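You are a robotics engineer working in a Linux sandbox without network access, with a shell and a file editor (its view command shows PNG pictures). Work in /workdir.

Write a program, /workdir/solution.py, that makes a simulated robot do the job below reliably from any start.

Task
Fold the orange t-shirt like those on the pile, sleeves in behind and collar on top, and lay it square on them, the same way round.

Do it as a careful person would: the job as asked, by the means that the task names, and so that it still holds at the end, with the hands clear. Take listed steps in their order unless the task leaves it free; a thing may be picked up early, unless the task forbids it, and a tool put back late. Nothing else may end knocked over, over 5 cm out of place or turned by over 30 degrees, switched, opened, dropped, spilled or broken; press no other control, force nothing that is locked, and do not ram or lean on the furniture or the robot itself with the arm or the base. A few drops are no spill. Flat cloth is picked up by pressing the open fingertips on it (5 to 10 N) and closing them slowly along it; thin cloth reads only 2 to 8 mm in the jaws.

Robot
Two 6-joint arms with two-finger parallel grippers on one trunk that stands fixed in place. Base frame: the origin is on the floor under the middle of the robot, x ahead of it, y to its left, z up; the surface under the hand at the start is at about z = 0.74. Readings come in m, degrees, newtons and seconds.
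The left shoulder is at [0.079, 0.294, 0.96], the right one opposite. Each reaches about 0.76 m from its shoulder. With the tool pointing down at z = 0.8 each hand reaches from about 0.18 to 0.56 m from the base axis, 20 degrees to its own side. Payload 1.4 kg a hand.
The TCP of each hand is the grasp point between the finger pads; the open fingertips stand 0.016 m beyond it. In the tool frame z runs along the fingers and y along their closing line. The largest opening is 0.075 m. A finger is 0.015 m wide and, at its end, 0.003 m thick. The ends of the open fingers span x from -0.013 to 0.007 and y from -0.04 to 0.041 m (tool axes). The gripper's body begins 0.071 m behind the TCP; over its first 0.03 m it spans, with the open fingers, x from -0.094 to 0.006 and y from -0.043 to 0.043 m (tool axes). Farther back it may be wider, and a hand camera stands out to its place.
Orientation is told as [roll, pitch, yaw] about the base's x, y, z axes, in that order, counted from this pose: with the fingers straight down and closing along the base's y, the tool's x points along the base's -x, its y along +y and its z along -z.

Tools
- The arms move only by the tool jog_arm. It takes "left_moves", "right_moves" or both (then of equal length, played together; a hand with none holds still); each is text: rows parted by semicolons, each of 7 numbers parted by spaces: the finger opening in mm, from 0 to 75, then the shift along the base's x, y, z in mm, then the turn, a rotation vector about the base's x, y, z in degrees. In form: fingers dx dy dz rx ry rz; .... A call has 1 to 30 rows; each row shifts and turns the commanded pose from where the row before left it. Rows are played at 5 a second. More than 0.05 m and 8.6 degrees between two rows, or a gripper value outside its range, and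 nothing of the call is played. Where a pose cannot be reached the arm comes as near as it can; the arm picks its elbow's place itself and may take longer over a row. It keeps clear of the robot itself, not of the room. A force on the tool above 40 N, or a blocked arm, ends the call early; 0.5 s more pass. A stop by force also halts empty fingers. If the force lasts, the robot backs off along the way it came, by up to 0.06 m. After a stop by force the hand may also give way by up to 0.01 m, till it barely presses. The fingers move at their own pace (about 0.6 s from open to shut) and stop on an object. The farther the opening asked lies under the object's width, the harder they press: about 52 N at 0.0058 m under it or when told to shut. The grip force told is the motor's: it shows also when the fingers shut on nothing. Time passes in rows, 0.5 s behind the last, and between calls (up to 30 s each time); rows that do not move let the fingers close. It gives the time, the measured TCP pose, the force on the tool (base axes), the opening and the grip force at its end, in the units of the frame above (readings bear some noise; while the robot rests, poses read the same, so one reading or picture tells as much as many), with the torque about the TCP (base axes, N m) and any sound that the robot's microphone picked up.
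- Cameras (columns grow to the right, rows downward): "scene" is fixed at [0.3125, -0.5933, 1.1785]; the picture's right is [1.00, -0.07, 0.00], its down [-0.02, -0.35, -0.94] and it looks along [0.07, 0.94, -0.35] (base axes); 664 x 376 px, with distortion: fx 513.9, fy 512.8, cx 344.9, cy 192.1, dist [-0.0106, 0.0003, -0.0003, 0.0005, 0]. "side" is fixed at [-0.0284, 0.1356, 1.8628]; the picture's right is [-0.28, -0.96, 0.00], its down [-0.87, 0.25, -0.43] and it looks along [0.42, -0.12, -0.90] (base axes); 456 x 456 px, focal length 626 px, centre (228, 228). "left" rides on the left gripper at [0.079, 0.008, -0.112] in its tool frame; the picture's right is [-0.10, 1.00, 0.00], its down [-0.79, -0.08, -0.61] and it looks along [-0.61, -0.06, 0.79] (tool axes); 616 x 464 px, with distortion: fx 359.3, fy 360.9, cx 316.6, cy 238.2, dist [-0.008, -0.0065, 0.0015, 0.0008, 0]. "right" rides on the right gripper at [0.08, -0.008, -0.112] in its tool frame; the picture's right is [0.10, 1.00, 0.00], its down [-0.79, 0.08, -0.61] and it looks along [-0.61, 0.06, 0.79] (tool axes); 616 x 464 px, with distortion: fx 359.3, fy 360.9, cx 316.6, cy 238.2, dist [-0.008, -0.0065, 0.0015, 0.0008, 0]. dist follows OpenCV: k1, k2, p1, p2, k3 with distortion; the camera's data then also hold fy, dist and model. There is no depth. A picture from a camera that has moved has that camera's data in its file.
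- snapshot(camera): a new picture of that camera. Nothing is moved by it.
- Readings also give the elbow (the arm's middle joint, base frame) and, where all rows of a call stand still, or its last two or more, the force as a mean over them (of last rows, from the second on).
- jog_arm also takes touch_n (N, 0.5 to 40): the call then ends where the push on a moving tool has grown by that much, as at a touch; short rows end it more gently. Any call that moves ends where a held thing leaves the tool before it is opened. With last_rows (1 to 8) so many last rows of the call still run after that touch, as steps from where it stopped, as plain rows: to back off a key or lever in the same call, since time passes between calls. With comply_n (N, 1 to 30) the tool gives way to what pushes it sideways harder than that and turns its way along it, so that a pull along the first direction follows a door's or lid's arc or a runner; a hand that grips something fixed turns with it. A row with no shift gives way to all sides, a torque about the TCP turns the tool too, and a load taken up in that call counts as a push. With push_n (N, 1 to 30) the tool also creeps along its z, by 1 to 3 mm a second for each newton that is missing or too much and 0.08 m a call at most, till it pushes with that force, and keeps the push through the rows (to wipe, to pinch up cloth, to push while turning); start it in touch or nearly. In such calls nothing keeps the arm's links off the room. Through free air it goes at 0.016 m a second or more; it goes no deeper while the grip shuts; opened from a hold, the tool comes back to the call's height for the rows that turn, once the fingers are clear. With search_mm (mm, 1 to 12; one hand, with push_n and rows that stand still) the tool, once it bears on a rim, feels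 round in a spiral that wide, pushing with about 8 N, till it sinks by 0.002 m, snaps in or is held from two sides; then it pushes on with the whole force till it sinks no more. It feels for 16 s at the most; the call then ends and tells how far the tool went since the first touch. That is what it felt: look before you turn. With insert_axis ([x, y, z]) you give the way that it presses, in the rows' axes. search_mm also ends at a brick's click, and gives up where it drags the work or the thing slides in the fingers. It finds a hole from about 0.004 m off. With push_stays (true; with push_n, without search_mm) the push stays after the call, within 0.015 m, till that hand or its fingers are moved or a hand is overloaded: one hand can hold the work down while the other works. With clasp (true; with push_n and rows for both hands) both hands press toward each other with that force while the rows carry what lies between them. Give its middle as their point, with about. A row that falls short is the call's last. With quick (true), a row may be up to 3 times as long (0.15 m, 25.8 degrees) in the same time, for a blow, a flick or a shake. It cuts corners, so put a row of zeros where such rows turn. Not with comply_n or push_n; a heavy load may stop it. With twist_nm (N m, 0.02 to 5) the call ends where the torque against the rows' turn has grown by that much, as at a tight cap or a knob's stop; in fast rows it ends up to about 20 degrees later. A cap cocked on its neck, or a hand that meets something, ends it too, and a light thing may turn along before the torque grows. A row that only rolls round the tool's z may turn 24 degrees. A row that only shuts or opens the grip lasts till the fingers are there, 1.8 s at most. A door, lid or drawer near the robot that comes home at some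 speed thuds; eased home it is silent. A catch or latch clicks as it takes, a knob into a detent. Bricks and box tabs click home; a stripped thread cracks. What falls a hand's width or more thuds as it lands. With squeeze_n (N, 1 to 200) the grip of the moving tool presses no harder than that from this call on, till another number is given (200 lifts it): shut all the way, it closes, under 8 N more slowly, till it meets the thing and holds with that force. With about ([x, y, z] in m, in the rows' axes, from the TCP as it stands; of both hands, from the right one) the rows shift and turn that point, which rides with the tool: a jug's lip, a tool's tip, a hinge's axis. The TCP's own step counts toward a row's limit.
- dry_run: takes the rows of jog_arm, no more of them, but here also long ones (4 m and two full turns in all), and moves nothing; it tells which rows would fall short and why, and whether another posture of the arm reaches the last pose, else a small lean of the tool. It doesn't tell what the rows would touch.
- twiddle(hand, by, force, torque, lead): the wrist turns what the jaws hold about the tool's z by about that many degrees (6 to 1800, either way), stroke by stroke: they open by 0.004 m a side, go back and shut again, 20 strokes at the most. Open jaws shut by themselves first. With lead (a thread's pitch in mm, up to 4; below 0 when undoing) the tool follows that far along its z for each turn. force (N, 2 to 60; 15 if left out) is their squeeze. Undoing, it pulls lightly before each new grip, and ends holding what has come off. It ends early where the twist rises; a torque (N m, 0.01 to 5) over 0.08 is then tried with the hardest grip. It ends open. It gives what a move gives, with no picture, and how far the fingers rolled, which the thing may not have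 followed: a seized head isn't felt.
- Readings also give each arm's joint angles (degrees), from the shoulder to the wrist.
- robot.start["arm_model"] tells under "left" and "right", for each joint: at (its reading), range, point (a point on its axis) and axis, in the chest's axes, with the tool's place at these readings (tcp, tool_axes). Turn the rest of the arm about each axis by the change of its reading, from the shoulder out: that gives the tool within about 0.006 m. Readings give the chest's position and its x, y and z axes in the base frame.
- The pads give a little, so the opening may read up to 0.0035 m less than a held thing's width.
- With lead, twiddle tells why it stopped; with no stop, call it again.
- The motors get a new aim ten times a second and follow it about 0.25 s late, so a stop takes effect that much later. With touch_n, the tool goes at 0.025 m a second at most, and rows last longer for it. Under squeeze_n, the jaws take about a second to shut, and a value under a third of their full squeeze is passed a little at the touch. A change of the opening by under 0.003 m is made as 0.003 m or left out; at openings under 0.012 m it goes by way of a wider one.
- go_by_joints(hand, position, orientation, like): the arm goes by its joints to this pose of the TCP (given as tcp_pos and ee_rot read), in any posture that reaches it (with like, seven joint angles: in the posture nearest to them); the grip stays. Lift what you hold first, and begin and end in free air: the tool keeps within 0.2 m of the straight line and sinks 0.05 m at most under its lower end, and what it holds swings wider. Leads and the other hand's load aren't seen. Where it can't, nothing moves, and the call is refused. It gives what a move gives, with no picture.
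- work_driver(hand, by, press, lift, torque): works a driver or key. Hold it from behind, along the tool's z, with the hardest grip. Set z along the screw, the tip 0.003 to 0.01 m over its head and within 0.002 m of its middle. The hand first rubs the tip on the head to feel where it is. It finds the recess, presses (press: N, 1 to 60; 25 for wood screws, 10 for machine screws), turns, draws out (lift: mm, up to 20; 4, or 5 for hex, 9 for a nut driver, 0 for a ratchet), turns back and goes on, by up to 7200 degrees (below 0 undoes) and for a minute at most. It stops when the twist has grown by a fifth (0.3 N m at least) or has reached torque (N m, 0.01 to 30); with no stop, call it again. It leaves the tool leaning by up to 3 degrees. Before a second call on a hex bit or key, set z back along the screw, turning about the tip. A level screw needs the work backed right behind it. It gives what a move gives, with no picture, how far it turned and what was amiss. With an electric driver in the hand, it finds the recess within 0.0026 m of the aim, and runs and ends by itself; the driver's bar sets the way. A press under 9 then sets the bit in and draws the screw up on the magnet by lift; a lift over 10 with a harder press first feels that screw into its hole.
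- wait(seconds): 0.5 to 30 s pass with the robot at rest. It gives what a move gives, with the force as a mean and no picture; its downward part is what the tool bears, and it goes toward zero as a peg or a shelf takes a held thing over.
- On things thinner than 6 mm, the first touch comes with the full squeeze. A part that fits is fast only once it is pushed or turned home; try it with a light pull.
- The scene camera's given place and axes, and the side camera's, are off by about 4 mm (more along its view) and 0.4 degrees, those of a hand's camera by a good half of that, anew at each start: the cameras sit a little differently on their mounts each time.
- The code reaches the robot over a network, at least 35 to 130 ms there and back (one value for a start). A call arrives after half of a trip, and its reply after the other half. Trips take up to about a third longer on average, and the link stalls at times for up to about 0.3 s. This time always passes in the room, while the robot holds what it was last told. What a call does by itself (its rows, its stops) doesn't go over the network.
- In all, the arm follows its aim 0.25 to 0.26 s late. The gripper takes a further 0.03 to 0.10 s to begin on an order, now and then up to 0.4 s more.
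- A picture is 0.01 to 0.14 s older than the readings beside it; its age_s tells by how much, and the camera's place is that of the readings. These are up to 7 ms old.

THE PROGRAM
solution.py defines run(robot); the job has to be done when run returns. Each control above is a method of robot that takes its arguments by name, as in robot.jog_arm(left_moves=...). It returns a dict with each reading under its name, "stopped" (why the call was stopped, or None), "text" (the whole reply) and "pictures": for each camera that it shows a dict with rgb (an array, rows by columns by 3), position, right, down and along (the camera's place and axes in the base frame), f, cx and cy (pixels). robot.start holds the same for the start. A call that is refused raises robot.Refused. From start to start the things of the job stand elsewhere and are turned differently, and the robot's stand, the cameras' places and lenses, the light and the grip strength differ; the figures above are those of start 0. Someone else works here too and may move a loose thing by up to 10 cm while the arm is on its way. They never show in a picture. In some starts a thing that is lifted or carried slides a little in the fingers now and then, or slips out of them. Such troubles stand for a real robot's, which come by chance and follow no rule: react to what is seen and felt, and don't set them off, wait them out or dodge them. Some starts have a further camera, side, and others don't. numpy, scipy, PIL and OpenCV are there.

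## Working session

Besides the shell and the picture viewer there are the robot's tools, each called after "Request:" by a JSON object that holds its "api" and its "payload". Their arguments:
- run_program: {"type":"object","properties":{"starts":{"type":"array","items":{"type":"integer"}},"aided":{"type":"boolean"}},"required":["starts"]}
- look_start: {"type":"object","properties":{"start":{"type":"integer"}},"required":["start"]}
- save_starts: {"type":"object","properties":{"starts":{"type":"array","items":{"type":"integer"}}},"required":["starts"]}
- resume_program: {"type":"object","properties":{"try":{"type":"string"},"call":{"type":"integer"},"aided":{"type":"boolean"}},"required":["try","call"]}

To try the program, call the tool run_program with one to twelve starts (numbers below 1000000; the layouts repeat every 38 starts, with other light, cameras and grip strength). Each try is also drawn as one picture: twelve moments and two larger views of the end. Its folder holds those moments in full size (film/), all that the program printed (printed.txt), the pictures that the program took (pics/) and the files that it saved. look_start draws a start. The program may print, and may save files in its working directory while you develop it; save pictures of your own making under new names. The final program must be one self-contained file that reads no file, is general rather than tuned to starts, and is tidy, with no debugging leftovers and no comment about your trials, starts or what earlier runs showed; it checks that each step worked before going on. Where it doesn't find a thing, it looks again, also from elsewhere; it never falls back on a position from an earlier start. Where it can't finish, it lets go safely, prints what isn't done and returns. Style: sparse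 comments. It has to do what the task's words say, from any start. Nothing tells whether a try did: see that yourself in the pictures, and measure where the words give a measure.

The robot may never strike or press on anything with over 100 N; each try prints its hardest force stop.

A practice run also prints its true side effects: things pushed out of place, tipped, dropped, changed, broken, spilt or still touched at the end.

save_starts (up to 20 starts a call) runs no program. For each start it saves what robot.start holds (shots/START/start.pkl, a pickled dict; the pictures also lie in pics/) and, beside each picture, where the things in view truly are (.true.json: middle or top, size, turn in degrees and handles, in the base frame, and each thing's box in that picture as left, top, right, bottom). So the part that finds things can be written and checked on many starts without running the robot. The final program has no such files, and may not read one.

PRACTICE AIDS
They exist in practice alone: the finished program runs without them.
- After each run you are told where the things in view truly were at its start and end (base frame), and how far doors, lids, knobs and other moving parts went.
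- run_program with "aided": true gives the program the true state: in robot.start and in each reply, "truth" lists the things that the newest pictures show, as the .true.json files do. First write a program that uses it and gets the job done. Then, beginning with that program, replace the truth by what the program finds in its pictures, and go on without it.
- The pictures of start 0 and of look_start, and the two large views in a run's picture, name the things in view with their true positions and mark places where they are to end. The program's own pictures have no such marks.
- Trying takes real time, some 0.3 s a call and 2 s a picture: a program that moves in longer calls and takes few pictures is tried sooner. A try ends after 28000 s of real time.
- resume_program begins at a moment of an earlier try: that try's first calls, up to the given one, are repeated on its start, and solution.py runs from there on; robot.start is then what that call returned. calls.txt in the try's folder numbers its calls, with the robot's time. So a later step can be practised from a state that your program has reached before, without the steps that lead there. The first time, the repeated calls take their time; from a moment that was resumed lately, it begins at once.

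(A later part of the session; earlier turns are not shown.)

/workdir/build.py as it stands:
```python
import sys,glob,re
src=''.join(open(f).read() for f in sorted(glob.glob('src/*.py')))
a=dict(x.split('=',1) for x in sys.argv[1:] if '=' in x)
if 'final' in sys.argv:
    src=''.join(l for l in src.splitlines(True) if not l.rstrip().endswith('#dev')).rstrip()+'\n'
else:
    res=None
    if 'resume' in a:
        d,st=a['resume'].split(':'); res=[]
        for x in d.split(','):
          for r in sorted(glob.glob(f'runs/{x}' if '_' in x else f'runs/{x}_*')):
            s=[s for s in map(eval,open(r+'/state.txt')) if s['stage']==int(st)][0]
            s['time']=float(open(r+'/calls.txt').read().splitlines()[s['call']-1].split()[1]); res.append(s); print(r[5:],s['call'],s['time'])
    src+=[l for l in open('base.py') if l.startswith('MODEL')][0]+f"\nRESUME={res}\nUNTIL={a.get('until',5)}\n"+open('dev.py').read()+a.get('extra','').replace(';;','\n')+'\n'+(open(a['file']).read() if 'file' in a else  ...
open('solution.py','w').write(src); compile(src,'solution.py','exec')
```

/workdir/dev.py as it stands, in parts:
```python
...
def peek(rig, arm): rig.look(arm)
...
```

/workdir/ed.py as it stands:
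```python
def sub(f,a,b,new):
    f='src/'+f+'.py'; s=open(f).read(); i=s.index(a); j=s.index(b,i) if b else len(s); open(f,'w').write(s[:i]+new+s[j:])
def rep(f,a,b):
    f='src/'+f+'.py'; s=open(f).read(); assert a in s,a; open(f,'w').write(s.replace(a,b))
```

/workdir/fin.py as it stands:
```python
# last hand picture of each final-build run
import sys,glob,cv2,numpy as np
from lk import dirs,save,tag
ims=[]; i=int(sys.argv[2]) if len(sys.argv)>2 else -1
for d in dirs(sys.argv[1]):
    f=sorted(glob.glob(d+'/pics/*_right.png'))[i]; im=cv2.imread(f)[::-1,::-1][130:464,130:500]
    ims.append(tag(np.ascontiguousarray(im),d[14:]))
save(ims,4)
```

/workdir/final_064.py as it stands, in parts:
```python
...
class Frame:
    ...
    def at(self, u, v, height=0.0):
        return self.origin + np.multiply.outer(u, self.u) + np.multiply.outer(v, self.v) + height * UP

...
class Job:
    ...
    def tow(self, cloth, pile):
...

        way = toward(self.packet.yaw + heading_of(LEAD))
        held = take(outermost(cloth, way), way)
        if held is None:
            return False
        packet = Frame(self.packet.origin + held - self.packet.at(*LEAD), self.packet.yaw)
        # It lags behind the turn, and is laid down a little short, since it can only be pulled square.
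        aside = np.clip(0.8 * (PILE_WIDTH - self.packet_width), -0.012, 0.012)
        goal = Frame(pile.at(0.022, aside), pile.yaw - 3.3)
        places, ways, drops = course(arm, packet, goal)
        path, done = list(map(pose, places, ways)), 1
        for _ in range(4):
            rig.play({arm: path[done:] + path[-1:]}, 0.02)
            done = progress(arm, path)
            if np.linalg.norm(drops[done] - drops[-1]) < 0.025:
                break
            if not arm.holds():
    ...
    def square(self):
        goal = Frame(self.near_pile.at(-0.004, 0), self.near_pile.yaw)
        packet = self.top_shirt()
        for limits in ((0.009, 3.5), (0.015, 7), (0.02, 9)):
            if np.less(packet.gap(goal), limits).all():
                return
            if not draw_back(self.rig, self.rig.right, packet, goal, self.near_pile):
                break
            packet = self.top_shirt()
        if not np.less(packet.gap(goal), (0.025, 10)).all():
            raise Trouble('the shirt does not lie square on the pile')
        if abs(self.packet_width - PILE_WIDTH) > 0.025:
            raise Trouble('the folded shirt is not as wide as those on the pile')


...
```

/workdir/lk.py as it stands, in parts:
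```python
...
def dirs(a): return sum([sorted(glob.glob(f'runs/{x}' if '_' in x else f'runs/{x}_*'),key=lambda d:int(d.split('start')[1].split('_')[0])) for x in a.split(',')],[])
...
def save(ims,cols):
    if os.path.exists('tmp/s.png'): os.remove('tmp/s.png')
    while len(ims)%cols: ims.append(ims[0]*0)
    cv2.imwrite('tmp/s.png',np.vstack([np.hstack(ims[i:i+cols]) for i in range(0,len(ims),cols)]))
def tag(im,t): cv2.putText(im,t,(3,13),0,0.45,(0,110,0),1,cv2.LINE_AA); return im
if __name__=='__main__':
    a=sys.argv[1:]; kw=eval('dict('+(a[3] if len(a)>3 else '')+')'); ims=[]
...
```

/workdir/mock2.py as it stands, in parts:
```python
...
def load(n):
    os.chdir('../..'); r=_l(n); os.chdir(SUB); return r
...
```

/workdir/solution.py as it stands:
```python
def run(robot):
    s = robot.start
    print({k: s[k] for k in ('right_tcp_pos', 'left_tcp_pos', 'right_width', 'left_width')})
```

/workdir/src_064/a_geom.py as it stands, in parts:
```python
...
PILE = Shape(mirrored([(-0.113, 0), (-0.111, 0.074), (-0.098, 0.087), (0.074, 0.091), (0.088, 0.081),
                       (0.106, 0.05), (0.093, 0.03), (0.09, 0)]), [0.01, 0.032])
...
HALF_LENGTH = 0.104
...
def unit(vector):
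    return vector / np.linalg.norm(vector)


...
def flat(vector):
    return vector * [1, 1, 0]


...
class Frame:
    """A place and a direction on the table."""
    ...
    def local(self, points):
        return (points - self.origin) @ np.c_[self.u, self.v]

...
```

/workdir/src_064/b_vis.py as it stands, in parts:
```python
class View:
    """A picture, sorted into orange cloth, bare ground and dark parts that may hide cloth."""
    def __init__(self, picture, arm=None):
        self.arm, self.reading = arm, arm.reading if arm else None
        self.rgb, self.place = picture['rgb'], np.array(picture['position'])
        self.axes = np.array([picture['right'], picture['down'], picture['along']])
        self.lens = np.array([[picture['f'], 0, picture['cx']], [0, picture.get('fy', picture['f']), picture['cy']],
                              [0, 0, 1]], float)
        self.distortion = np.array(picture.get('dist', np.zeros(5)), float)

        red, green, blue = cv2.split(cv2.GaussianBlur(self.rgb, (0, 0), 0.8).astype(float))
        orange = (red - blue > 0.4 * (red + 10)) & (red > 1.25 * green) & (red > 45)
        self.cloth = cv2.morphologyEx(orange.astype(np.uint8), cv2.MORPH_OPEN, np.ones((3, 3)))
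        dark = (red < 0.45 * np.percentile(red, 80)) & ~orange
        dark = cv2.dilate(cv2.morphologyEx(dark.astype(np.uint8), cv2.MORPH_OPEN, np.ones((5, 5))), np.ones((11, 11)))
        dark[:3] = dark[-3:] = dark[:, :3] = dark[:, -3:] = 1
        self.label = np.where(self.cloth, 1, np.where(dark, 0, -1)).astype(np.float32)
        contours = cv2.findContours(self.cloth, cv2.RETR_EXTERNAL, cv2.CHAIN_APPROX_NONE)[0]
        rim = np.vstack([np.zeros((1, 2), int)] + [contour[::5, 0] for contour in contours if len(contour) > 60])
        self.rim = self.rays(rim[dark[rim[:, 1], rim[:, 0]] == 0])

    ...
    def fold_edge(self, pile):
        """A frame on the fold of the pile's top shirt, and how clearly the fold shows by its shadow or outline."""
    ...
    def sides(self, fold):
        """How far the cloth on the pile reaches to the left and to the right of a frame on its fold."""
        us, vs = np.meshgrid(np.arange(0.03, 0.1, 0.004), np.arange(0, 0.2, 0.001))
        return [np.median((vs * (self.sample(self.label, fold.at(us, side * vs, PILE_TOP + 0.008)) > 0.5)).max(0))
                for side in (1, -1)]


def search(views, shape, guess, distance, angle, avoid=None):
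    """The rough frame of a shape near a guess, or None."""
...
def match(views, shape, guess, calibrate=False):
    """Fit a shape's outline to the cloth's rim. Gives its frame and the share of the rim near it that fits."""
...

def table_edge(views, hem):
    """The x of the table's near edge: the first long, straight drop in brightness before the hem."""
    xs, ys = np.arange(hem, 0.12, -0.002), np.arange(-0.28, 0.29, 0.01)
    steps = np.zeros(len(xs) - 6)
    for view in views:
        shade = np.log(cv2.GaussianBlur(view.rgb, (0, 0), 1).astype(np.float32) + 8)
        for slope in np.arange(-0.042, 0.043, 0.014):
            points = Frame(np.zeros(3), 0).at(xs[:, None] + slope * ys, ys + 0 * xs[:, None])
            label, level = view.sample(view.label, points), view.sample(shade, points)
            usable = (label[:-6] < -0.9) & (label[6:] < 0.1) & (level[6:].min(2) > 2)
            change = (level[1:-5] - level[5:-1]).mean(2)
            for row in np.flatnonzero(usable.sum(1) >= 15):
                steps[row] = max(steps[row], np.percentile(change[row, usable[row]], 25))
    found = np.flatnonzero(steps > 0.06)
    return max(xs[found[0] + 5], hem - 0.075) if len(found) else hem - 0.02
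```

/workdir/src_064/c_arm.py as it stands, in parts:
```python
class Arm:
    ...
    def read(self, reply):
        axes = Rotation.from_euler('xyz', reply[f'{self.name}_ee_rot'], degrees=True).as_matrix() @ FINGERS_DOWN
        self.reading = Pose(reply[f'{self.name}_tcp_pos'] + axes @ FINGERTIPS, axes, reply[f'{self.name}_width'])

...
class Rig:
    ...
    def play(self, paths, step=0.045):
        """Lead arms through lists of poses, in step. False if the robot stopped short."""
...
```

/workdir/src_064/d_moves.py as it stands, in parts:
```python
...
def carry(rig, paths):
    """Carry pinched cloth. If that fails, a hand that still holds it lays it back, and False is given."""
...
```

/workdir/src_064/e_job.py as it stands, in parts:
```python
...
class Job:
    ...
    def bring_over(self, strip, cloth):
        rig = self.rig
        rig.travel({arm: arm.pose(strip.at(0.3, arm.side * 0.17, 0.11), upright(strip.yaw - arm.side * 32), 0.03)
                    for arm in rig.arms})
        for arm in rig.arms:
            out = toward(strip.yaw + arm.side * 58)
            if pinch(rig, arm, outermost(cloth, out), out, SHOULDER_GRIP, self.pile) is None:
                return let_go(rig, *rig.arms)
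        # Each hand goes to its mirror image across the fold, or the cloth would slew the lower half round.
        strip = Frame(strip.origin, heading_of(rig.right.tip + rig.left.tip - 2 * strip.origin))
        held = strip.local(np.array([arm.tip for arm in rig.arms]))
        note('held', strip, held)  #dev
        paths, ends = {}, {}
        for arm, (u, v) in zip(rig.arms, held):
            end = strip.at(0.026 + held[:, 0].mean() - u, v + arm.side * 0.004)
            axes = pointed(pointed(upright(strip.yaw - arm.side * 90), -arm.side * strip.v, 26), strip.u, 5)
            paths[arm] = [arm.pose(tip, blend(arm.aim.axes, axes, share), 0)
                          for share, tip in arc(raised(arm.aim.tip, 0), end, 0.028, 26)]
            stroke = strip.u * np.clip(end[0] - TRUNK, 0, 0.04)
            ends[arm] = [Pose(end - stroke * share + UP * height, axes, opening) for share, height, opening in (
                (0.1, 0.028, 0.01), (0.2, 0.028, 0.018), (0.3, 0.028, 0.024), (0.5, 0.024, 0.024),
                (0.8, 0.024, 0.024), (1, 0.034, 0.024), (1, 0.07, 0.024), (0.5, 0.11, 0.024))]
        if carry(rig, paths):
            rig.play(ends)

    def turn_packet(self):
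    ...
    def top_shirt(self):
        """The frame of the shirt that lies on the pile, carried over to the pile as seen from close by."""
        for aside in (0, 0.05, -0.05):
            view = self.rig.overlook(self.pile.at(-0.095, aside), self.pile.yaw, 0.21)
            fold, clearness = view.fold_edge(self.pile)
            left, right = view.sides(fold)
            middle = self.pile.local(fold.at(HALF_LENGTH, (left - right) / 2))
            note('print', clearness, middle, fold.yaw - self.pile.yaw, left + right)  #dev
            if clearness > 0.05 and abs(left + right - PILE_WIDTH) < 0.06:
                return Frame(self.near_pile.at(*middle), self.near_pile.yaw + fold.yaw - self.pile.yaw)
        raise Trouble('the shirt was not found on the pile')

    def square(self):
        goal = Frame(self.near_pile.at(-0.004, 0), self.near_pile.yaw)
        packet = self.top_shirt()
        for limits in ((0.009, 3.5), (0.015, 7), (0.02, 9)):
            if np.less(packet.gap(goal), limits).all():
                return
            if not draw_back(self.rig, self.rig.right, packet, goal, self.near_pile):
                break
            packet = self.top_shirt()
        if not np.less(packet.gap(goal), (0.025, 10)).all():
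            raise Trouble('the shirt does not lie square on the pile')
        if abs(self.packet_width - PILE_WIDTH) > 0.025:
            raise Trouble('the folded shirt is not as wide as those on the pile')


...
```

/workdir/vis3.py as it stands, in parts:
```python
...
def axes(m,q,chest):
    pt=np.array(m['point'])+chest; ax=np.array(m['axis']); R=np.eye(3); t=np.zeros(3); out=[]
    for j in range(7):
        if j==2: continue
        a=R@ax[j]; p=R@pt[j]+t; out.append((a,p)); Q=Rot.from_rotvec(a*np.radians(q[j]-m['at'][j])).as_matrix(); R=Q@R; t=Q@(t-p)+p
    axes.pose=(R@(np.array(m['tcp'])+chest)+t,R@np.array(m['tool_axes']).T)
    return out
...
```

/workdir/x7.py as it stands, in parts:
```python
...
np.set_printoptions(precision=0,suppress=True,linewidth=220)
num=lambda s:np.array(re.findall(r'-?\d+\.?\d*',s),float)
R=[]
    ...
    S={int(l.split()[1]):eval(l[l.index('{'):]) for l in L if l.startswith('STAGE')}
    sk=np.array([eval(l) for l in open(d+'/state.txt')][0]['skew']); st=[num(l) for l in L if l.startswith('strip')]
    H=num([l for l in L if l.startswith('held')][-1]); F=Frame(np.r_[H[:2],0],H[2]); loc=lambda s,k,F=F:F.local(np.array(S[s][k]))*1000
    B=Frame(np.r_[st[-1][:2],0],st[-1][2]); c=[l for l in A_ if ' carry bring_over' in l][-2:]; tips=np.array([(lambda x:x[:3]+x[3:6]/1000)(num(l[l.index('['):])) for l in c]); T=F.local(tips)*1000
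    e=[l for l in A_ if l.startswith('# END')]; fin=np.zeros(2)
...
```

Request:
{"api": "resume_program", "payload": {"try": "065_start9526", "call": 94, "aided": true}}

```text
start 9526: the program ran to its end; ended at 152 s after 0 calls; force stops 0; side effects: crew tee is still touched; picture: runs/066_start9526/film.png
truly, at the start (base frame, m): orange t-shirt middle [0.504, -0.06, 0.742], its own corners (two of the hem, then the upper outer ends) [[0.282, -0.238, 0.742], [0.264, 0.094, 0.742], [0.605, 0.199, 0.743], [0.632, -0.305, 0.743]], the middle of its top edge [0.707, -0.049, 0.742], 100% lying open; folded orange t-shirt middle [0.381, -0.429, 0.771], turned -83.0 degrees; folded orange t-shirt middle [0.393, -0.419, 0.75], turned -85.0 degrees
truly, at the end (base frame, m): orange t-shirt middle [0.479, -0.006, 0.747], its own corners (two of the hem, then the upper outer ends) [[0.262, -0.043, 0.765], [0.259, 0.002, 0.757], [0.593, -0.064, 0.759], [0.589, 0.063, 0.749]], the middle of its top edge [0.673, -0.001, 0.743], 49% lying open; folded orange t-shirt middle [0.393, -0.419, 0.75], turned -85.0 degrees; folded orange t-shirt middle [0.381, -0.429, 0.771], turned -83.0 degrees
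{'right_tcp_pos': [0.6327, -0.0668, 0.772], 'left_tcp_pos': [0.6448, 0.0696, 0.7504], 'right_width': 0.0026, 'left_width': 0.0036}
```

Request:
{"api": "resume_program", "payload": {"try": "065_start9526", "call": 95, "aided": true}}

```text
start 9526: the program ran to its end; ended at 158 s after 0 calls; force stops 0; side effects: crew tee is still touched; picture: runs/067_start9526/film.png
truly, at the start (base frame, m): orange t-shirt middle [0.504, -0.06, 0.742], its own corners (two of the hem, then the upper outer ends) [[0.282, -0.238, 0.742], [0.264, 0.094, 0.742], [0.605, 0.199, 0.743], [0.632, -0.305, 0.743]], the middle of its top edge [0.707, -0.049, 0.742], 100% lying open; folded orange t-shirt middle [0.381, -0.429, 0.771], turned -83.0 degrees; folded orange t-shirt middle [0.393, -0.419, 0.75], turned -85.0 degrees
truly, at the end (base frame, m): orange t-shirt middle [0.328, -0.01, 0.754], its own corners (two of the hem, then the upper outer ends) [[0.258, -0.041, 0.748], [0.253, 0.008, 0.749], [0.297, -0.028, 0.752], [0.302, 0.037, 0.753]], the middle of its top edge [0.268, -0.006, 0.789], 25% lying open; folded orange t-shirt middle [0.393, -0.419, 0.75], turned -85.0 degrees; folded orange t-shirt middle [0.381, -0.429, 0.771], turned -83.0 degrees
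{'right_tcp_pos': [0.2462, -0.0682, 0.7958], 'left_tcp_pos': [0.2534, 0.0682, 0.7853], 'right_width': 0.0023, 'left_width': 0.0036}
```

Request:
{"api": "resume_program", "payload": {"try": "065_start9526", "call": 97, "aided": true}}

```text
start 9526: the program ran to its end; ended at 163 s after 0 calls; force stops 0; side effects: none; picture: runs/068_start9526/film.png
truly, at the start (base frame, m): orange t-shirt middle [0.504, -0.06, 0.742], its own corners (two of the hem, then the upper outer ends) [[0.282, -0.238, 0.742], [0.264, 0.094, 0.742], [0.605, 0.199, 0.743], [0.632, -0.305, 0.743]], the middle of its top edge [0.707, -0.049, 0.742], 100% lying open; folded orange t-shirt middle [0.381, -0.429, 0.771], turned -83.0 degrees; folded orange t-shirt middle [0.393, -0.419, 0.75], turned -85.0 degrees
truly, at the end (base frame, m): orange t-shirt middle [0.327, -0.009, 0.753], its own corners (two of the hem, then the upper outer ends) [[0.257, -0.04, 0.749], [0.253, 0.007, 0.75], [0.298, -0.028, 0.752], [0.302, 0.037, 0.754]], the middle of its top edge [0.212, -0.003, 0.727], 29% lying open; folded orange t-shirt middle [0.381, -0.429, 0.771], turned -83.0 degrees; folded orange t-shirt middle [0.393, -0.419, 0.75], turned -85.0 degrees
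{'right_tcp_pos': [0.3862, -0.2245, 0.9481], 'left_tcp_pos': [0.4874, 0.21, 0.9493], 'right_width': 0.0, 'left_width': 0.0}
```

```bash
cd /workdir && python3 build.py final; grep -h "^# END" runs/058_start7622/log.txt | cut -c1-900; python3 x6.py 055,056,058; cat top1.py
```

```text
# END {'name': 'orange t-shirt', 'centre': [0.506, -0.469, 0.793], 'corners': [[0.411, -0.383, 0.807], [0.413, -0.559, 0.793], [0.612, -0.563, 0.784], [0.625, -0.394, 0.796]], 'top_z': 0.817, 'own_corners': [[0.609, -0.46, 0.794], [0.61, -0.497, 0.791], [0.522, -0.481, 0.788], [0.533, -0.503, 0.796]], 'lies_open': 0.27, 'neck': [0.607, -0.466, 0.795]} {'name': 'folded orange t-shirt', 'centre': [0.509, -0.469, 0.771], 'size': [0.189, 0.229, 0.021], 'yaw': -90.0, 'tilt': 0, 'foot_top_z': [0.761, 0.782]}
top_u    -18 11.5 -> 10.5 -16.7  -0.2   1.7  -1.6  -0.5
top_v    -13 15.4 -> 12.0 -10.4   0.4   1.0  -3.4  -2.3
hem_u     -0  9.7 ->  8.4  -0.6  -0.7  -0.8   0.6  -1.9
hem_v      4  7.1 ->  6.9   3.6  -0.4   0.0  -0.5   0.6
yaw       -0  3.0 ->  2.4  -0.4  -0.3   0.8   0.3   0.3
W0       169  7.4 ->  7.2 167.8  -0.4   0.4  -0.1   1.1
W1       190  8.2 ->  7.9 189.7  -0.3   0.0   0.7   0.7
W2       189  7.4 ->  6.4 188.3  -0.3   0.1   1.2   1.3
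got       85 10.8 -> 10.1  86.9   0.8   1.3  -0.2  -0.6
ex        10  8.6 ->  7.8   8.4  -0.7  -1.4   0.0  -0.0
ey        25  5.9 ->  5.0  23.5  -0.4  -1.6  -0.6  -0.5
roll       4  2.8 ->  2.5   4.8   0.3   0.0  -0.1  -0.2
pitch     -2  2.7 ->  2.1  -1.2  -0.3   0.9  -0.1  -0.1
from u1 import *
ims=[]
for d in dirs(sys.argv[1]):
    s,f,est,L=truth(d); k=kept(d)[-3]
    im,px=rect(view(k),est,0.058)
    cv2.polylines(im,[px(est.at(*PILE.outline.T))],True,(255,0,0),1)
    ims.append(tag(im,d[14:]))
save(ims,4)
```

```bash
cd /workdir && python3 - <<'E'
from ed import *
rep('e_job',"self.near_pile.at(-0.004, 0)","self.near_pile.at(-0.009, 0)")
rep('e_job',"pile.at(0.022, aside)","pile.at(0.02, aside)")
E
python3 build.py final && cp solution.py final_069.py && rm -rf src_069 && cp -r src src_069 && diff final_064.py final_069.py
```

```text
976c976
<         goal = Frame(pile.at(0.022, aside), pile.yaw - 3.3)
---
>         goal = Frame(pile.at(0.02, aside), pile.yaw - 3.3)
1016c1016
<         goal = Frame(self.near_pile.at(-0.004, 0), self.near_pile.yaw)
---
>         goal = Frame(self.near_pile.at(-0.009, 0), self.near_pile.yaw)
```

Request:
{"api": "run_program", "payload": {"starts": [9531,9537,9508,9506,9501,9503,9504,9510,9511,9512,9514,9564]}}

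```text
start 9531: the program ran to its end; ended at 241 s after 147 calls; force stops 0; side effects: none; picture: runs/069_start9531/film.png
truly, at the start (base frame, m): orange t-shirt middle [0.503, 0.079, 0.742], its own corners (two of the hem, then the upper outer ends) [[0.295, -0.116, 0.742], [0.252, 0.214, 0.742], [0.585, 0.344, 0.743], [0.649, -0.157, 0.743]], the middle of its top edge [0.704, 0.105, 0.742], 100% lying open; folded orange t-shirt middle [0.438, -0.382, 0.771], turned -75.0 degrees; folded orange t-shirt middle [0.448, -0.369, 0.75], turned -78.0 degrees
truly, at the end (base frame, m): orange t-shirt middle [0.434, -0.381, 0.793], its own corners (two of the hem, then the upper outer ends) [[0.528, -0.324, 0.791], [0.535, -0.361, 0.791], [0.455, -0.346, 0.787], [0.464, -0.407, 0.796]], the middle of its top edge [0.535, -0.364, 0.795], 28% lying open; folded orange t-shirt middle [0.44, -0.381, 0.771], turned -75.0 degrees; folded orange t-shirt middle [0.45, -0.368, 0.75], turned -78.0 degrees

start 9537: the program ran to its end; ended at 283 s after 160 calls; force stops 0; side effects: none; picture: runs/069_start9537/film.png
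truly, at the start (base frame, m): orange t-shirt middle [0.55, 0.126, 0.742], its own corners (two of the hem, then the upper outer ends) [[0.345, -0.072, 0.742], [0.297, 0.257, 0.742], [0.627, 0.392, 0.743], [0.7, -0.107, 0.743]], the middle of its top edge [0.751, 0.155, 0.742], 100% lying open; folded orange t-shirt middle [0.452, -0.298, 0.771], turned -99.0 degrees; folded orange t-shirt middle [0.462, -0.302, 0.75], turned -101.0 degrees
truly, at the end (base frame, m): orange t-shirt middle [0.452, -0.291, 0.794], its own corners (two of the hem, then the upper outer ends) [[0.548, -0.286, 0.791], [0.539, -0.33, 0.79], [0.471, -0.275, 0.789], [0.458, -0.3, 0.791]], the middle of its top edge [0.56, -0.293, 0.791], 28% lying open; folded orange t-shirt middle [0.454, -0.299, 0.771], turned -99.0 degrees; folded orange t-shirt middle [0.463, -0.302, 0.75], turned -101.0 degrees

start 9508: the program ran to its end; ended at 252 s after 152 calls; force stops 0; side effects: none; picture: runs/069_start9508/film.png
truly, at the start (base frame, m): orange t-shirt middle [0.487, 0.027, 0.742], its own corners (two of the hem, then the upper outer ends) [[0.33, -0.211, 0.742], [0.211, 0.1, 0.742], [0.503, 0.303, 0.743], [0.684, -0.168, 0.743]], the middle of its top edge [0.676, 0.1, 0.742], 100% lying open; folded orange t-shirt middle [0.48, -0.455, 0.771], turned -118.0 degrees; folded orange t-shirt middle [0.489, -0.451, 0.75], turned -121.0 degrees
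truly, at the end (base frame, m): orange t-shirt middle [0.473, -0.458, 0.794], its own corners (two of the hem, then the upper outer ends) [[0.566, -0.483, 0.793], [0.535, -0.522, 0.793], [0.498, -0.445, 0.789], [0.477, -0.5, 0.801]], the middle of its top edge [0.573, -0.508, 0.79], 27% lying open; folded orange t-shirt middle [0.481, -0.456, 0.771], turned -118.0 degrees; folded orange t-shirt middle [0.489, -0.452, 0.75], turned -121.0 degrees

start 9506: the program ran to its end; ended at 258 s after 149 calls; force stops 0; side effects: none; picture: runs/069_start9506/film.png
truly, at the start (base frame, m): orange t-shirt middle [0.546, -0.097, 0.742], its own corners (two of the hem, then the upper outer ends) [[0.371, -0.323, 0.742], [0.277, -0.003, 0.742], [0.584, 0.177, 0.743], [0.728, -0.307, 0.743]], the middle of its top edge [0.74, -0.04, 0.742], 100% lying open; folded orange t-shirt middle [0.511, -0.57, 0.771], turned -114.0 degrees; folded orange t-shirt middle [0.52, -0.565, 0.75], turned -116.0 degrees
truly, at the end (base frame, m): orange t-shirt middle [0.503, -0.564, 0.793], its own corners (two of the hem, then the upper outer ends) [[0.605, -0.58, 0.79], [0.587, -0.62, 0.791], [0.535, -0.563, 0.787], [0.516, -0.612, 0.795]], the middle of its top edge [0.596, -0.613, 0.791], 27% lying open; folded orange t-shirt middle [0.512, -0.571, 0.771], turned -114.0 degrees; folded orange t-shirt middle [0.522, -0.566, 0.75], turned -117.0 degrees

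start 9501: the program ran to its end; ended at 266 s after 160 calls; force stops 0; side effects: none; picture: runs/069_start9501/film.png
truly, at the start (base frame, m): orange t-shirt middle [0.514, 0.113, 0.742], its own corners (two of the hem, then the upper outer ends) [[0.315, -0.091, 0.742], [0.257, 0.237, 0.742], [0.584, 0.381, 0.743], [0.671, -0.116, 0.743]], the middle of its top edge [0.714, 0.148, 0.742], 100% lying open; folded orange t-shirt middle [0.421, -0.3, 0.771], turned -105.0 degrees; folded orange t-shirt middle [0.431, -0.3, 0.75], turned -108.0 degrees
truly, at the end (base frame, m): orange t-shirt middle [0.412, -0.3, 0.793], its own corners (two of the hem, then the upper outer ends) [[0.506, -0.32, 0.791], [0.494, -0.344, 0.791], [0.436, -0.303, 0.789], [0.429, -0.336, 0.795]], the middle of its top edge [0.517, -0.326, 0.79], 28% lying open; folded orange t-shirt middle [0.422, -0.301, 0.771], turned -105.0 degrees; folded orange t-shirt middle [0.432, -0.301, 0.75], turned -108.0 degrees

start 9503: the program ran to its end; ended at 288 s after 170 calls; force stops 0; side effects: none; picture: runs/069_start9503/film.png
truly, at the start (base frame, m): orange t-shirt middle [0.431, -0.034, 0.742], its own corners (two of the hem, then the upper outer ends) [[0.189, -0.185, 0.742], [0.211, 0.147, 0.742], [0.563, 0.21, 0.743], [0.528, -0.294, 0.743]], the middle of its top edge [0.633, -0.048, 0.742], 100% lying open; folded orange t-shirt middle [0.403, -0.506, 0.771], turned -88.0 degrees; folded orange t-shirt middle [0.413, -0.502, 0.75], turned -91.0 degrees
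truly, at the end (base frame, m): orange t-shirt middle [0.378, -0.508, 0.793], its own corners (two of the hem, then the upper outer ends) [[0.49, -0.495, 0.796], [0.486, -0.529, 0.792], [0.4, -0.504, 0.786], [0.38, -0.532, 0.793]], the middle of its top edge [0.475, -0.507, 0.787], 28% lying open; folded orange t-shirt middle [0.405, -0.507, 0.771], turned -88.0 degrees; folded orange t-shirt middle [0.414, -0.502, 0.75], turned -91.0 degrees

start 9504: the program ran to its end; ended at 248 s after 147 calls; force stops 0; side effects: none; picture: runs/069_start9504/film.png
truly, at the start (base frame, m): orange t-shirt middle [0.538, -0.002, 0.742], its own corners (two of the hem, then the upper outer ends) [[0.315, -0.179, 0.742], [0.299, 0.154, 0.742], [0.641, 0.256, 0.743], [0.665, -0.248, 0.743]], the middle of its top edge [0.741, 0.008, 0.742], 100% lying open; folded orange t-shirt middle [0.452, -0.438, 0.771], turned -91.0 degrees; folded orange t-shirt middle [0.462, -0.436, 0.75], turned -93.0 degrees
truly, at the end (base frame, m): orange t-shirt middle [0.451, -0.442, 0.793], its own corners (two of the hem, then the upper outer ends) [[0.526, -0.426, 0.791], [0.517, -0.461, 0.789], [0.491, -0.424, 0.789], [0.501, -0.495, 0.796]], the middle of its top edge [0.571, -0.441, 0.782], 29% lying open; folded orange t-shirt middle [0.456, -0.438, 0.771], turned -91.0 degrees; folded orange t-shirt middle [0.466, -0.436, 0.75], turned -93.0 degrees

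start 9510: the program ran to its end; ended at 244 s after 148 calls; force stops 0; side effects: none; picture: runs/069_start9510/film.png
truly, at the start (base frame, m): orange t-shirt middle [0.503, -0.06, 0.742], its own corners (two of the hem, then the upper outer ends) [[0.246, -0.184, 0.742], [0.304, 0.144, 0.742], [0.66, 0.169, 0.743], [0.572, -0.329, 0.743]], the middle of its top edge [0.703, -0.095, 0.742], 100% lying open; folded orange t-shirt middle [0.492, -0.498, 0.771], turned -66.0 degrees; folded orange t-shirt middle [0.499, -0.492, 0.75], turned -68.0 degrees
truly, at the end (base frame, m): orange t-shirt middle [0.487, -0.5, 0.793], its own corners (two of the hem, then the upper outer ends) [[0.564, -0.451, 0.79], [0.576, -0.483, 0.79], [0.518, -0.529, 0.791], [0.533, -0.516, 0.798]], the middle of its top edge [0.583, -0.444, 0.787], 29% lying open; folded orange t-shirt middle [0.493, -0.499, 0.771], turned -66.0 degrees; folded orange t-shirt middle [0.5, -0.492, 0.75], turned -68.0 degrees

start 9511: the program ran to its end; ended at 258 s after 146 calls; force stops 0; side effects: none; picture: runs/069_start9511/film.png
truly, at the start (base frame, m): orange t-shirt middle [0.531, 0.111, 0.742], its own corners (two of the hem, then the upper outer ends) [[0.354, -0.113, 0.742], [0.263, 0.207, 0.742], [0.572, 0.385, 0.743], [0.71, -0.1, 0.743]], the middle of its top edge [0.726, 0.167, 0.742], 100% lying open; folded orange t-shirt middle [0.474, -0.379, 0.771], turned -112.0 degrees; folded orange t-shirt middle [0.483, -0.375, 0.75], turned -114.0 degrees
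truly, at the end (base frame, m): orange t-shirt middle [0.473, -0.381, 0.794], its own corners (two of the hem, then the upper outer ends) [[0.564, -0.419, 0.79], [0.554, -0.432, 0.791], [0.44, -0.412, 0.793], [0.495, -0.436, 0.799]], the middle of its top edge [0.571, -0.419, 0.792], 26% lying open; folded orange t-shirt middle [0.476, -0.381, 0.771], turned -112.0 degrees; folded orange t-shirt middle [0.485, -0.377, 0.75], turned -114.0 degrees

start 9512: the program ran to its end; ended at 250 s after 148 calls; force stops 0; side effects: none; picture: runs/069_start9512/film.png
truly, at the start (base frame, m): orange t-shirt middle [0.483, -0.022, 0.742], its own corners (two of the hem, then the upper outer ends) [[0.258, -0.197, 0.742], [0.245, 0.135, 0.742], [0.588, 0.235, 0.743], [0.606, -0.269, 0.741]], the middle of its top edge [0.686, -0.014, 0.742], 100% lying open; folded orange t-shirt middle [0.491, -0.496, 0.771], turned -88.0 degrees; folded orange t-shirt middle [0.501, -0.49, 0.75], turned -90.0 degrees
truly, at the end (base frame, m): orange t-shirt middle [0.481, -0.49, 0.793], its own corners (two of the hem, then the upper outer ends) [[0.594, -0.475, 0.793], [0.59, -0.507, 0.792], [0.505, -0.485, 0.786], [0.454, -0.498, 0.792]], the middle of its top edge [0.574, -0.479, 0.795], 29% lying open; folded orange t-shirt middle [0.492, -0.497, 0.771], turned -88.0 degrees; folded orange t-shirt middle [0.502, -0.491, 0.75], turned -90.0 degrees

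start 9514: the program ran to its end; ended at 241 s after 145 calls; force stops 0; side effects: none; picture: runs/069_start9514/film.png
truly, at the start (base frame, m): orange t-shirt middle [0.456, -0.115, 0.742], its own corners (two of the hem, then the upper outer ends) [[0.226, -0.283, 0.742], [0.223, 0.05, 0.742], [0.569, 0.138, 0.743], [0.573, -0.366, 0.743]], the middle of its top edge [0.659, -0.114, 0.742], 100% lying open; folded orange t-shirt middle [0.435, -0.554, 0.771], turned -66.0 degrees; folded orange t-shirt middle [0.442, -0.547, 0.75], turned -69.0 degrees
truly, at the end (base frame, m): orange t-shirt middle [0.421, -0.558, 0.793], its own corners (two of the hem, then the upper outer ends) [[0.507, -0.493, 0.792], [0.52, -0.526, 0.791], [0.439, -0.565, 0.786], [0.441, -0.569, 0.8]], the middle of its top edge [0.51, -0.512, 0.787], 30% lying open; folded orange t-shirt middle [0.443, -0.547, 0.75], turned -69.0 degrees

start 9564: the program ran to its end; ended at 255 s after 146 calls; force stops 0; side effects: none; picture: runs/069_start9564/film.png
truly, at the start (base frame, m): orange t-shirt middle [0.504, -0.06, 0.742], its own corners (two of the hem, then the upper outer ends) [[0.282, -0.238, 0.742], [0.264, 0.094, 0.742], [0.605, 0.199, 0.743], [0.632, -0.305, 0.743]], the middle of its top edge [0.707, -0.049, 0.742], 100% lying open; folded orange t-shirt middle [0.381, -0.429, 0.771], turned -83.0 degrees; folded orange t-shirt middle [0.393, -0.419, 0.75], turned -85.0 degrees
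truly, at the end (base frame, m): orange t-shirt middle [0.381, -0.434, 0.793], its own corners (two of the hem, then the upper outer ends) [[0.453, -0.399, 0.79], [0.455, -0.445, 0.79], [0.41, -0.398, 0.791], [0.396, -0.45, 0.792]], the middle of its top edge [0.504, -0.423, 0.775], 31% lying open; folded orange t-shirt middle [0.383, -0.429, 0.771], turned -83.0 degrees; folded orange t-shirt middle [0.395, -0.419, 0.75], turned -86.0 degrees
```

```bash
cd /workdir && python3 fin.py 069; tail runs/069_*/printed.txt | grep -v '^$' | grep -B1 -v '==>'
```

```text
(no output)
```

View /workdir/tmp/s.png

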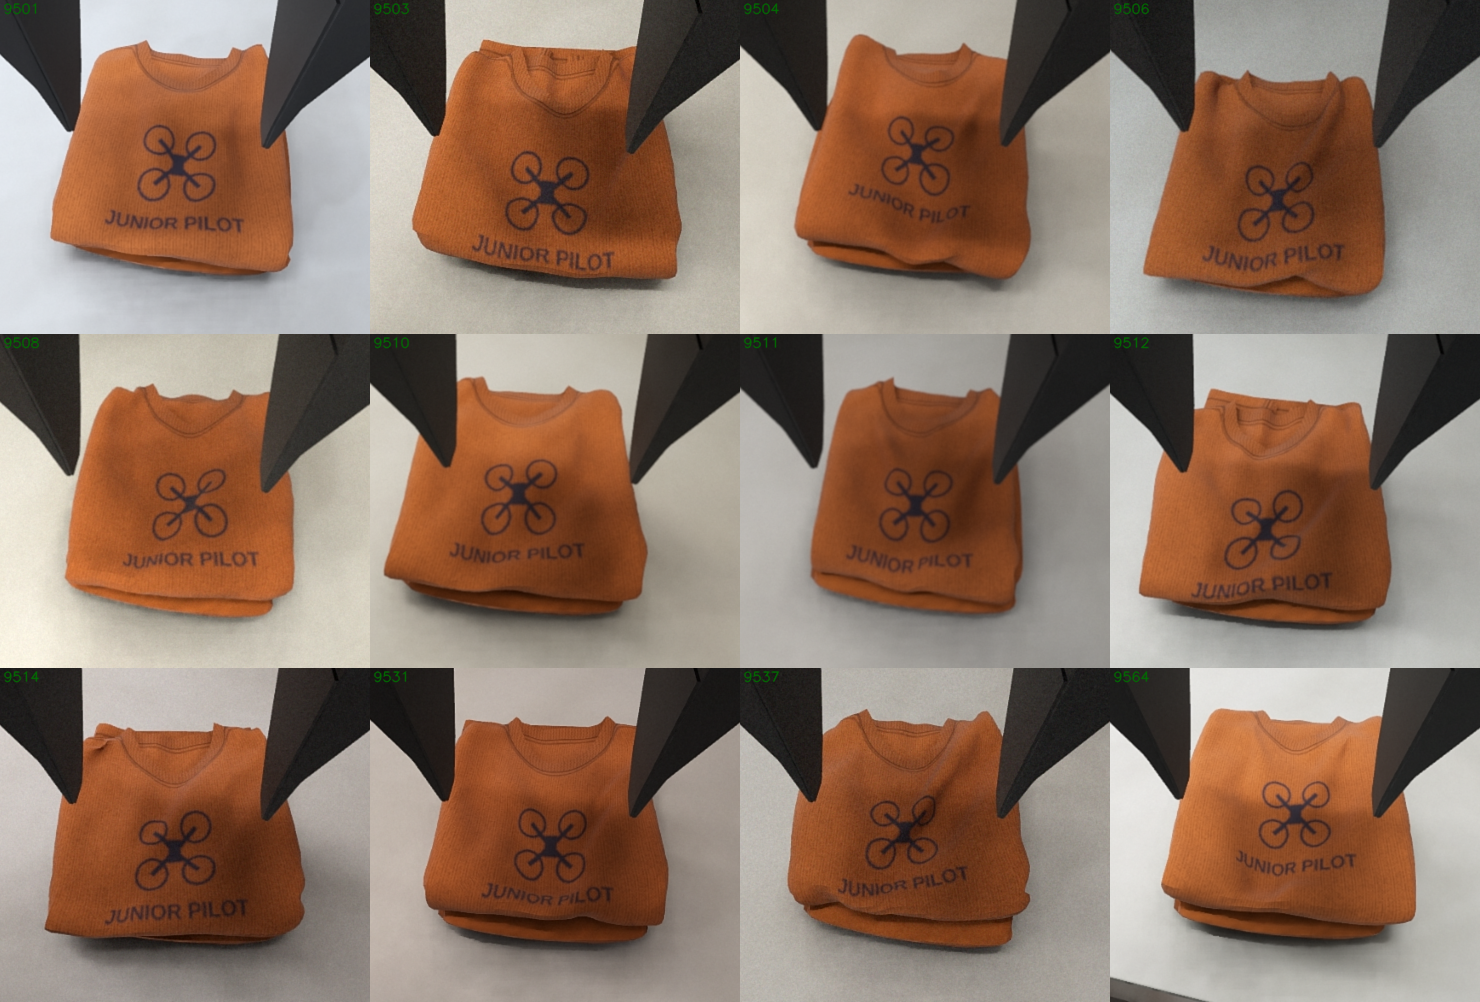

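```bash
cd /workdir && cat > y3.py <<'E'
from lk import *
import re
np.set_printoptions(precision=0,suppress=True,linewidth=220)
num=lambda s:np.array(re.findall(r'-?\d+\.?\d*',s),float)
R=[]
for d in dirs(sys.argv[1]):
    A_=open(d+'/log.txt').read().splitlines(); L=[l[2:] for l in A_ if l.startswith('#')]
    S={int(l.split()[1]):eval(l[l.index('{'):]) for l in L if l.startswith('STAGE')}
    st=[eval(l) for l in open(d+'/state.txt')][0]; sk=np.array(st['skew'])
    H=num([l for l in L if l.startswith('held')][-1]); F=Frame(np.r_[H[:2],0],H[2]); loc=lambda s,k:F.local(np.array(S[s][k]))*1000
    c=[num(l[l.index('['):]) for l in A_ if ' carry bring_over' in l][-2:]
    end=np.mean([F.local(x[:3]+x[3:6]/1000)[0] for x in c])*1000; z=np.mean([x[2]*1000+x[5]-740 for x in c])
    held=H[3:7].reshape(2,2)[:,0].mean()*1000
    n2,n3=loc(2,'neck')[0],loc(3,'neck')[0]; c2,c3=loc(2,'centre')[0],loc(3,'centre')[0]
    h2,h3=loc(2,'own_corners')[:2,0].mean(),loc(3,'own_corners')[:2,0].mean()
    r=np.r_[n2-435,h2-(n2-435),held,n2-held,end,z,n3,n3-end,h3-h2,c3-h3,n3-h3,(F.origin[0]-st['job']['table_edge'])*1000,F.origin[0]*1000,S[3]['neck'][2]*1000-740,sk[:,0].mean()]
    R.append(r)
    if len(sys.argv)>2: print(d[5:].replace('_start',':').ljust(9),r)
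R=np.array(R); print('hem corner held over end z n3 n3-end slide c3-h3 top edge x nz skew'); print(R.mean(0)); print(R.std(0).round(0))
print('corr with top',np.corrcoef(R.T)[10]*100)
E
python3 y3.py 055,056,058 1; python3 - <<'E'
from PIL import Image, ImageDraw
import glob
F=sorted(glob.glob('runs/069_start9503/pics/*right.png'))[-3:]
W,H=462,348
im=Image.new('RGB',(W*3,H))
for i,n in enumerate(F):
    p=Image.open(n).convert('RGB').resize((W,H))
    ImageDraw.Draw(p).text((4,4),n[-14:],fill=(0,255,0))
    im.paste(p,((i%4)*W,(i//4)*H))
im.save('tmp/s.png')
E
```

```text
055:4560  [ -6.  20. 419.  10.  28.  34. -12. -40.   3.  88. -29.  -4. 224.   4.  -2.]
055:4562  [-11.  20. 414.  11.  31.  34. -17. -48.   1.  84. -27.   2. 232.   1.   1.]
055:4565  [ -9.  24. 414.  12.  30.  35.  -2. -32.  -4.  94. -13.  56. 233.  18.  -3.]
055:4567  [ -5.  17. 420.  10.  30.  34.  -4. -33.   9.  88. -24.   2. 229.   9.  -0.]
055:4569  [-14.  25. 412.   9.  31.  36.   7. -24.  -3. 100.  -0.  30. 248.  14.  -3.]
055:4573  [-24.  24. 424. -13.  30.  36. -11. -41.   7.  93. -18.  12. 241.  19.  -1.]
055:4575  [ -3.  29. 422.  11.  28.  34.  -2. -30.  -9.  89. -19.  35. 210.  20.   2.]
055:4581  [-12.  29. 417.   6.  31.  36.  18. -13. -12.  88.  12.  47. 224.  38.  -2.]
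055:4587  [-11.  23. 412.  12.  29.  36. -26. -56.   0.  78. -39.  70. 233.   2.  -3.]
055:4590  [ -6.  18. 418.  11.  30.  35.  28.  -2.   6.  79.  10.  12. 232.  24.  -4.]
055:4595  [ -7.  19. 420.   8.  29.  34.  -8. -37.   6.  87. -26.  70. 239.  11.   1.]
055:4597  [-20.  22. 410.   5.  32.  34. -21. -54.   8.  82. -31.  12. 281.  -6.   2.]
056:4560  [-18.  20. 410.   7.  28.  34.  -6. -34.  15.  86. -24.   8. 236.  12.  -2.]
056:4562  [-12.  19. 419.   4.  29.  36.  -5. -34.  -4.  95.  -8.   3. 232.  14.   1.]
056:4565  [ -7.  18. 421.   7.  26.  36.  -4. -30.   7.  88. -22.  56. 233.   2.  -3.]
056:4567  [ -8.  19. 418.  10.  29.  35. -18. -47.  -7.  90. -22.  11. 237.   3.  -1.]
056:4569  [-15.  27. 413.   7.  32.  34.  -5. -37.  -3.  91. -15.  28. 246.   9.  -3.]
056:4573  [-25.  19. 424. -14.  30.  36.   0. -30.  23.  92. -17.  18. 247.  15.  -1.]
056:4575  [-25.  19. 418.  -8.  29.  34.  -8. -37.  19.  91. -22.  66. 242.   6.   1.]
056:4581  [-11.  20. 411.  13.  30.  34.  -1. -31.  -6. 101.  -4.  51. 228.  20.  -2.]
056:4587  [-12.  23. 410.  14.  29.  34. -13. -41.   9.  82. -33.  67. 230.   7.  -3.]
056:4590  [ -9.  23. 417.   9.  30.  34. -13. -43.  -0.  84. -26.  11. 231.   1.  -5.]
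056:4595  [-10.  20. 414.  11.  29.  34.  -7. -35.  -6.  96. -11.  69. 237.  16.   1.]
056:4597  [-14.  24. 417.   4.  31.  35. -24. -55.   3.  71. -37.   5. 273. -16.   2.]
058:7606  [ -0.  16. 423.  12.  28.  36. -12. -41. -13.  96. -15.  -4. 233.  13.   1.]
058:7608  [ -9.  24. 419.   7.  28.  34. -15. -43. -17.  96. -13.  50. 225.  11.   1.]
058:7619  [-19.  28. 406.  10.  28.  34. -10. -38. -10.  97. -10.  62. 242.  11.   0.]
058:7620  [ -6.  24. 414.  16.  29.  34.  -8. -37.  -7.  94. -20.  58. 229.  14.   1.]
058:7622  [ -8.  17. 424.   4.  29.  34.  -4. -33.  -2.  96. -11.   9. 229.  16.   0.]
058:7623  [-13.  25. 416.   5.  29.  35.  -7. -36.   7.  82. -27.   3. 229.   6.  -1.]
058:7624  [  0.  21. 427.   8.  28.  34.  -5. -33. -10.  93. -17.   0. 229.   2.   0.]
058:7625  [-13.  26. 412.  10.  30.  36. -14. -44.   6.  74. -33.  56. 233.   2.   1.]
058:7626  [-16.  28. 406.  12.  29.  33. -14. -43. -20.  99.  -5.   4. 229.  10.  -0.]
058:7628  [ -4.  19. 423.   8.  28.  34.  -3. -31.   8.  87. -27.   7. 225.   2.   1.]
058:7629  [ -5.  17. 424.   7.  29.  32.  -6. -35.  -4.  95. -13.   6. 229.  12.  -0.]
058:7631  [-12.  21. 415.   8.  30.  36. -15. -45. -15.  97.  -9.  16. 236.  14.   2.]
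hem corner held over end z n3 n3-end slide c3-h3 top edge x nz skew
[-11.  22. 417.   7.  29.  35.  -7. -37.  -0.  90. -18.  28. 235.  10.  -1.]
[ 6.  4.  5.  6.  1.  1. 10. 10. 10.  7. 12. 26. 12.  9.  2.]
corr with top [  3.  10.   3.   1.  11.   6.  76.  74. -46.  60. 100.  -2. -24.  80. -18.]
```

View /workdir/tmp/s.png

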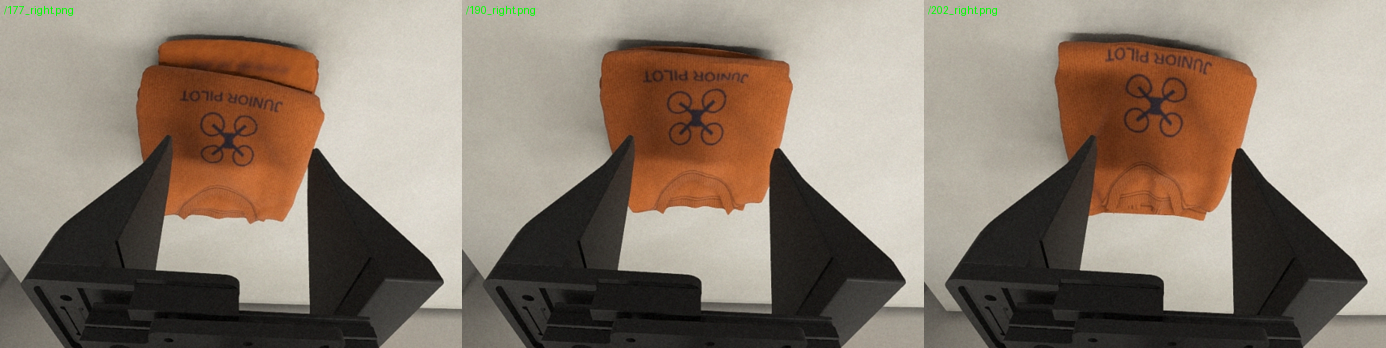

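```bash
cd /workdir && cat > y4.py <<'E'
# fold_edge on the pictures over the pile of final-build runs (skew unknown, taken as 0)
from lk import *
def V(f):
    p=json.load(open(f[:-4]+'.json')); p['rgb']=cv2.imread(f)[...,::-1].copy(); return View(p)
def over(d):
    F=sorted(glob.glob(d+'/pics/*_right.png')); z=[json.load(open(f[:-4]+'.json'))['position'][2] for f in F]
    low=[i for i in range(len(F)) if z[i]<1.0]; i=low[-1]
    j=max(k for k in range(i) if z[k]>1.03)
    v=V(F[j]); g=Frame(v.place+0.17*unit(flat(-v.axes[2]))*0,0)
    pile=match([v],PILE,search([v],PILE,Frame(v.place,0),0.25,45))[0]
    return pile,F[i+1:]
if __name__=='__main__':
  for d in dirs(sys.argv[1]):
    pile,F=over(d); out=[]
    for f in F:
        v=V(f); fold,c=v.fold_edge(pile); l,r=v.sides(fold); m=pile.local(fold.at(HALF_LENGTH,(l-r)/2))*1000
        out.append('u %3.0f v %3.0f yaw %3.0f c %.2f W %.0f'%(*m,fold.yaw-pile.yaw,c,(l+r)*1000))
    print(d[5:].replace('_start',':'),' | '.join(out))
E
python3 y4.py 069
```

```text
Traceback (most recent call last):
  File "/workdir/y4.py", line 14, in <module>
    pile,F=over(d); out=[]
           ~~~~^^^
  File "/workdir/y4.py", line 10, in over
    pile=match([v],PILE,search([v],PILE,Frame(v.place,0),0.25,45))[0]
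         ~~~~~^^^^^^^^^^^^^^^^^^^^^^^^^^^^^^^^^^^^^^^^^^^^^^^^^^^^
  File "<string>", line 121, in match
AttributeError: 'NoneType' object has no attribute 'doubt'
```

```bash
cd /workdir && python3 - <<'E'
s=open('y4.py').read()
s=s.replace("return View(p)","return View(p,A(dict(name='right',skew=np.zeros(3),tip=np.array(p['position'])-0.13*UP,axes=FINGERS_DOWN)))")
s=s.replace("low=[i for i in range(len(F)) if z[i]<1.0]","low=[i for i in range(len(F)) if z[i]<1.02]")
open('y4.py','w').write(s)
E
python3 y4.py 069
```

```text
069:9501 u  13 v  -5 yaw  -8 c 0.35 W 194 | u -16 v   1 yaw  -1 c 0.07 W 193
069:9503 u  18 v -12 yaw  -6 c 0.30 W 211 | u  -8 v  -3 yaw  -6 c 0.08 W 209 | u -21 v  -0 yaw  -3 c 0.06 W 206
069:9504 u  32 v   5 yaw  -6 c 0.34 W 194 | u  -5 v  -2 yaw  -7 c 0.12 W 190
069:9506 u  21 v  -6 yaw  -2 c 0.31 W 195 | u -13 v  -3 yaw  -2 c 0.07 W 186
069:9508 u  10 v  -5 yaw  -4 c 0.35 W 190 | u  -8 v  -3 yaw   4 c 0.17 W 190
069:9510 u  25 v -12 yaw  -7 c 0.36 W 193 | u  -5 v   5 yaw   0 c 0.26 W 193
069:9511 u  21 v   3 yaw -10 c 0.30 W 179 | u  -8 v  -2 yaw  -4 c 0.21 W 174
069:9512 u  29 v -10 yaw -11 c 0.34 W 198 | u  -6 v   8 yaw  -2 c 0.16 W 202
069:9514 u  19 v -18 yaw  -5 c 0.37 W 209 | u -15 v  -2 yaw   2 c 0.07 W 208
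069:9531 u  17 v  -1 yaw  -0 c 0.37 W 208 | u  -3 v  -4 yaw   1 c 0.33 W 202
069:9537 u  24 v  -5 yaw -16 c 0.31 W 202 | u  -3 v  10 yaw   3 c 0.24 W 200
069:9564 u  13 v -12 yaw   0 c 0.34 W 217 | u  -2 v -13 yaw  -2 c 0.36 W 212
```

```bash
cd /workdir && python3 - <<'E'
from ed import *
rep('e_job',"((0.009, 3.5), (0.015, 7), (0.02, 9))","((0.009, 3.5), (0.018, 10), (0.022, 11))")
rep('e_job',"packet.gap(goal), (0.025, 10))","packet.gap(goal), (0.025, 12))")
rep('e_job',"clearness > 0.05","clearness > 0.04")
rep('e_job',"""        if carry(rig, paths):
            rig.play(ends)""","""        if carry(rig, paths):
            peek(rig, rig.right); peek(rig, rig.left)  #dev
            rig.play(ends)""")
E
python3 build.py until=3; grep -n "def fold_half" -A50 src/e_job.py | grep -n "#dev"
```

```text
9:165-            note('strip', frame, size)  #dev
33:189-        note('held', strip, held)  #dev
45:201-            peek(rig, rig.right); peek(rig, rig.left)  #dev
```

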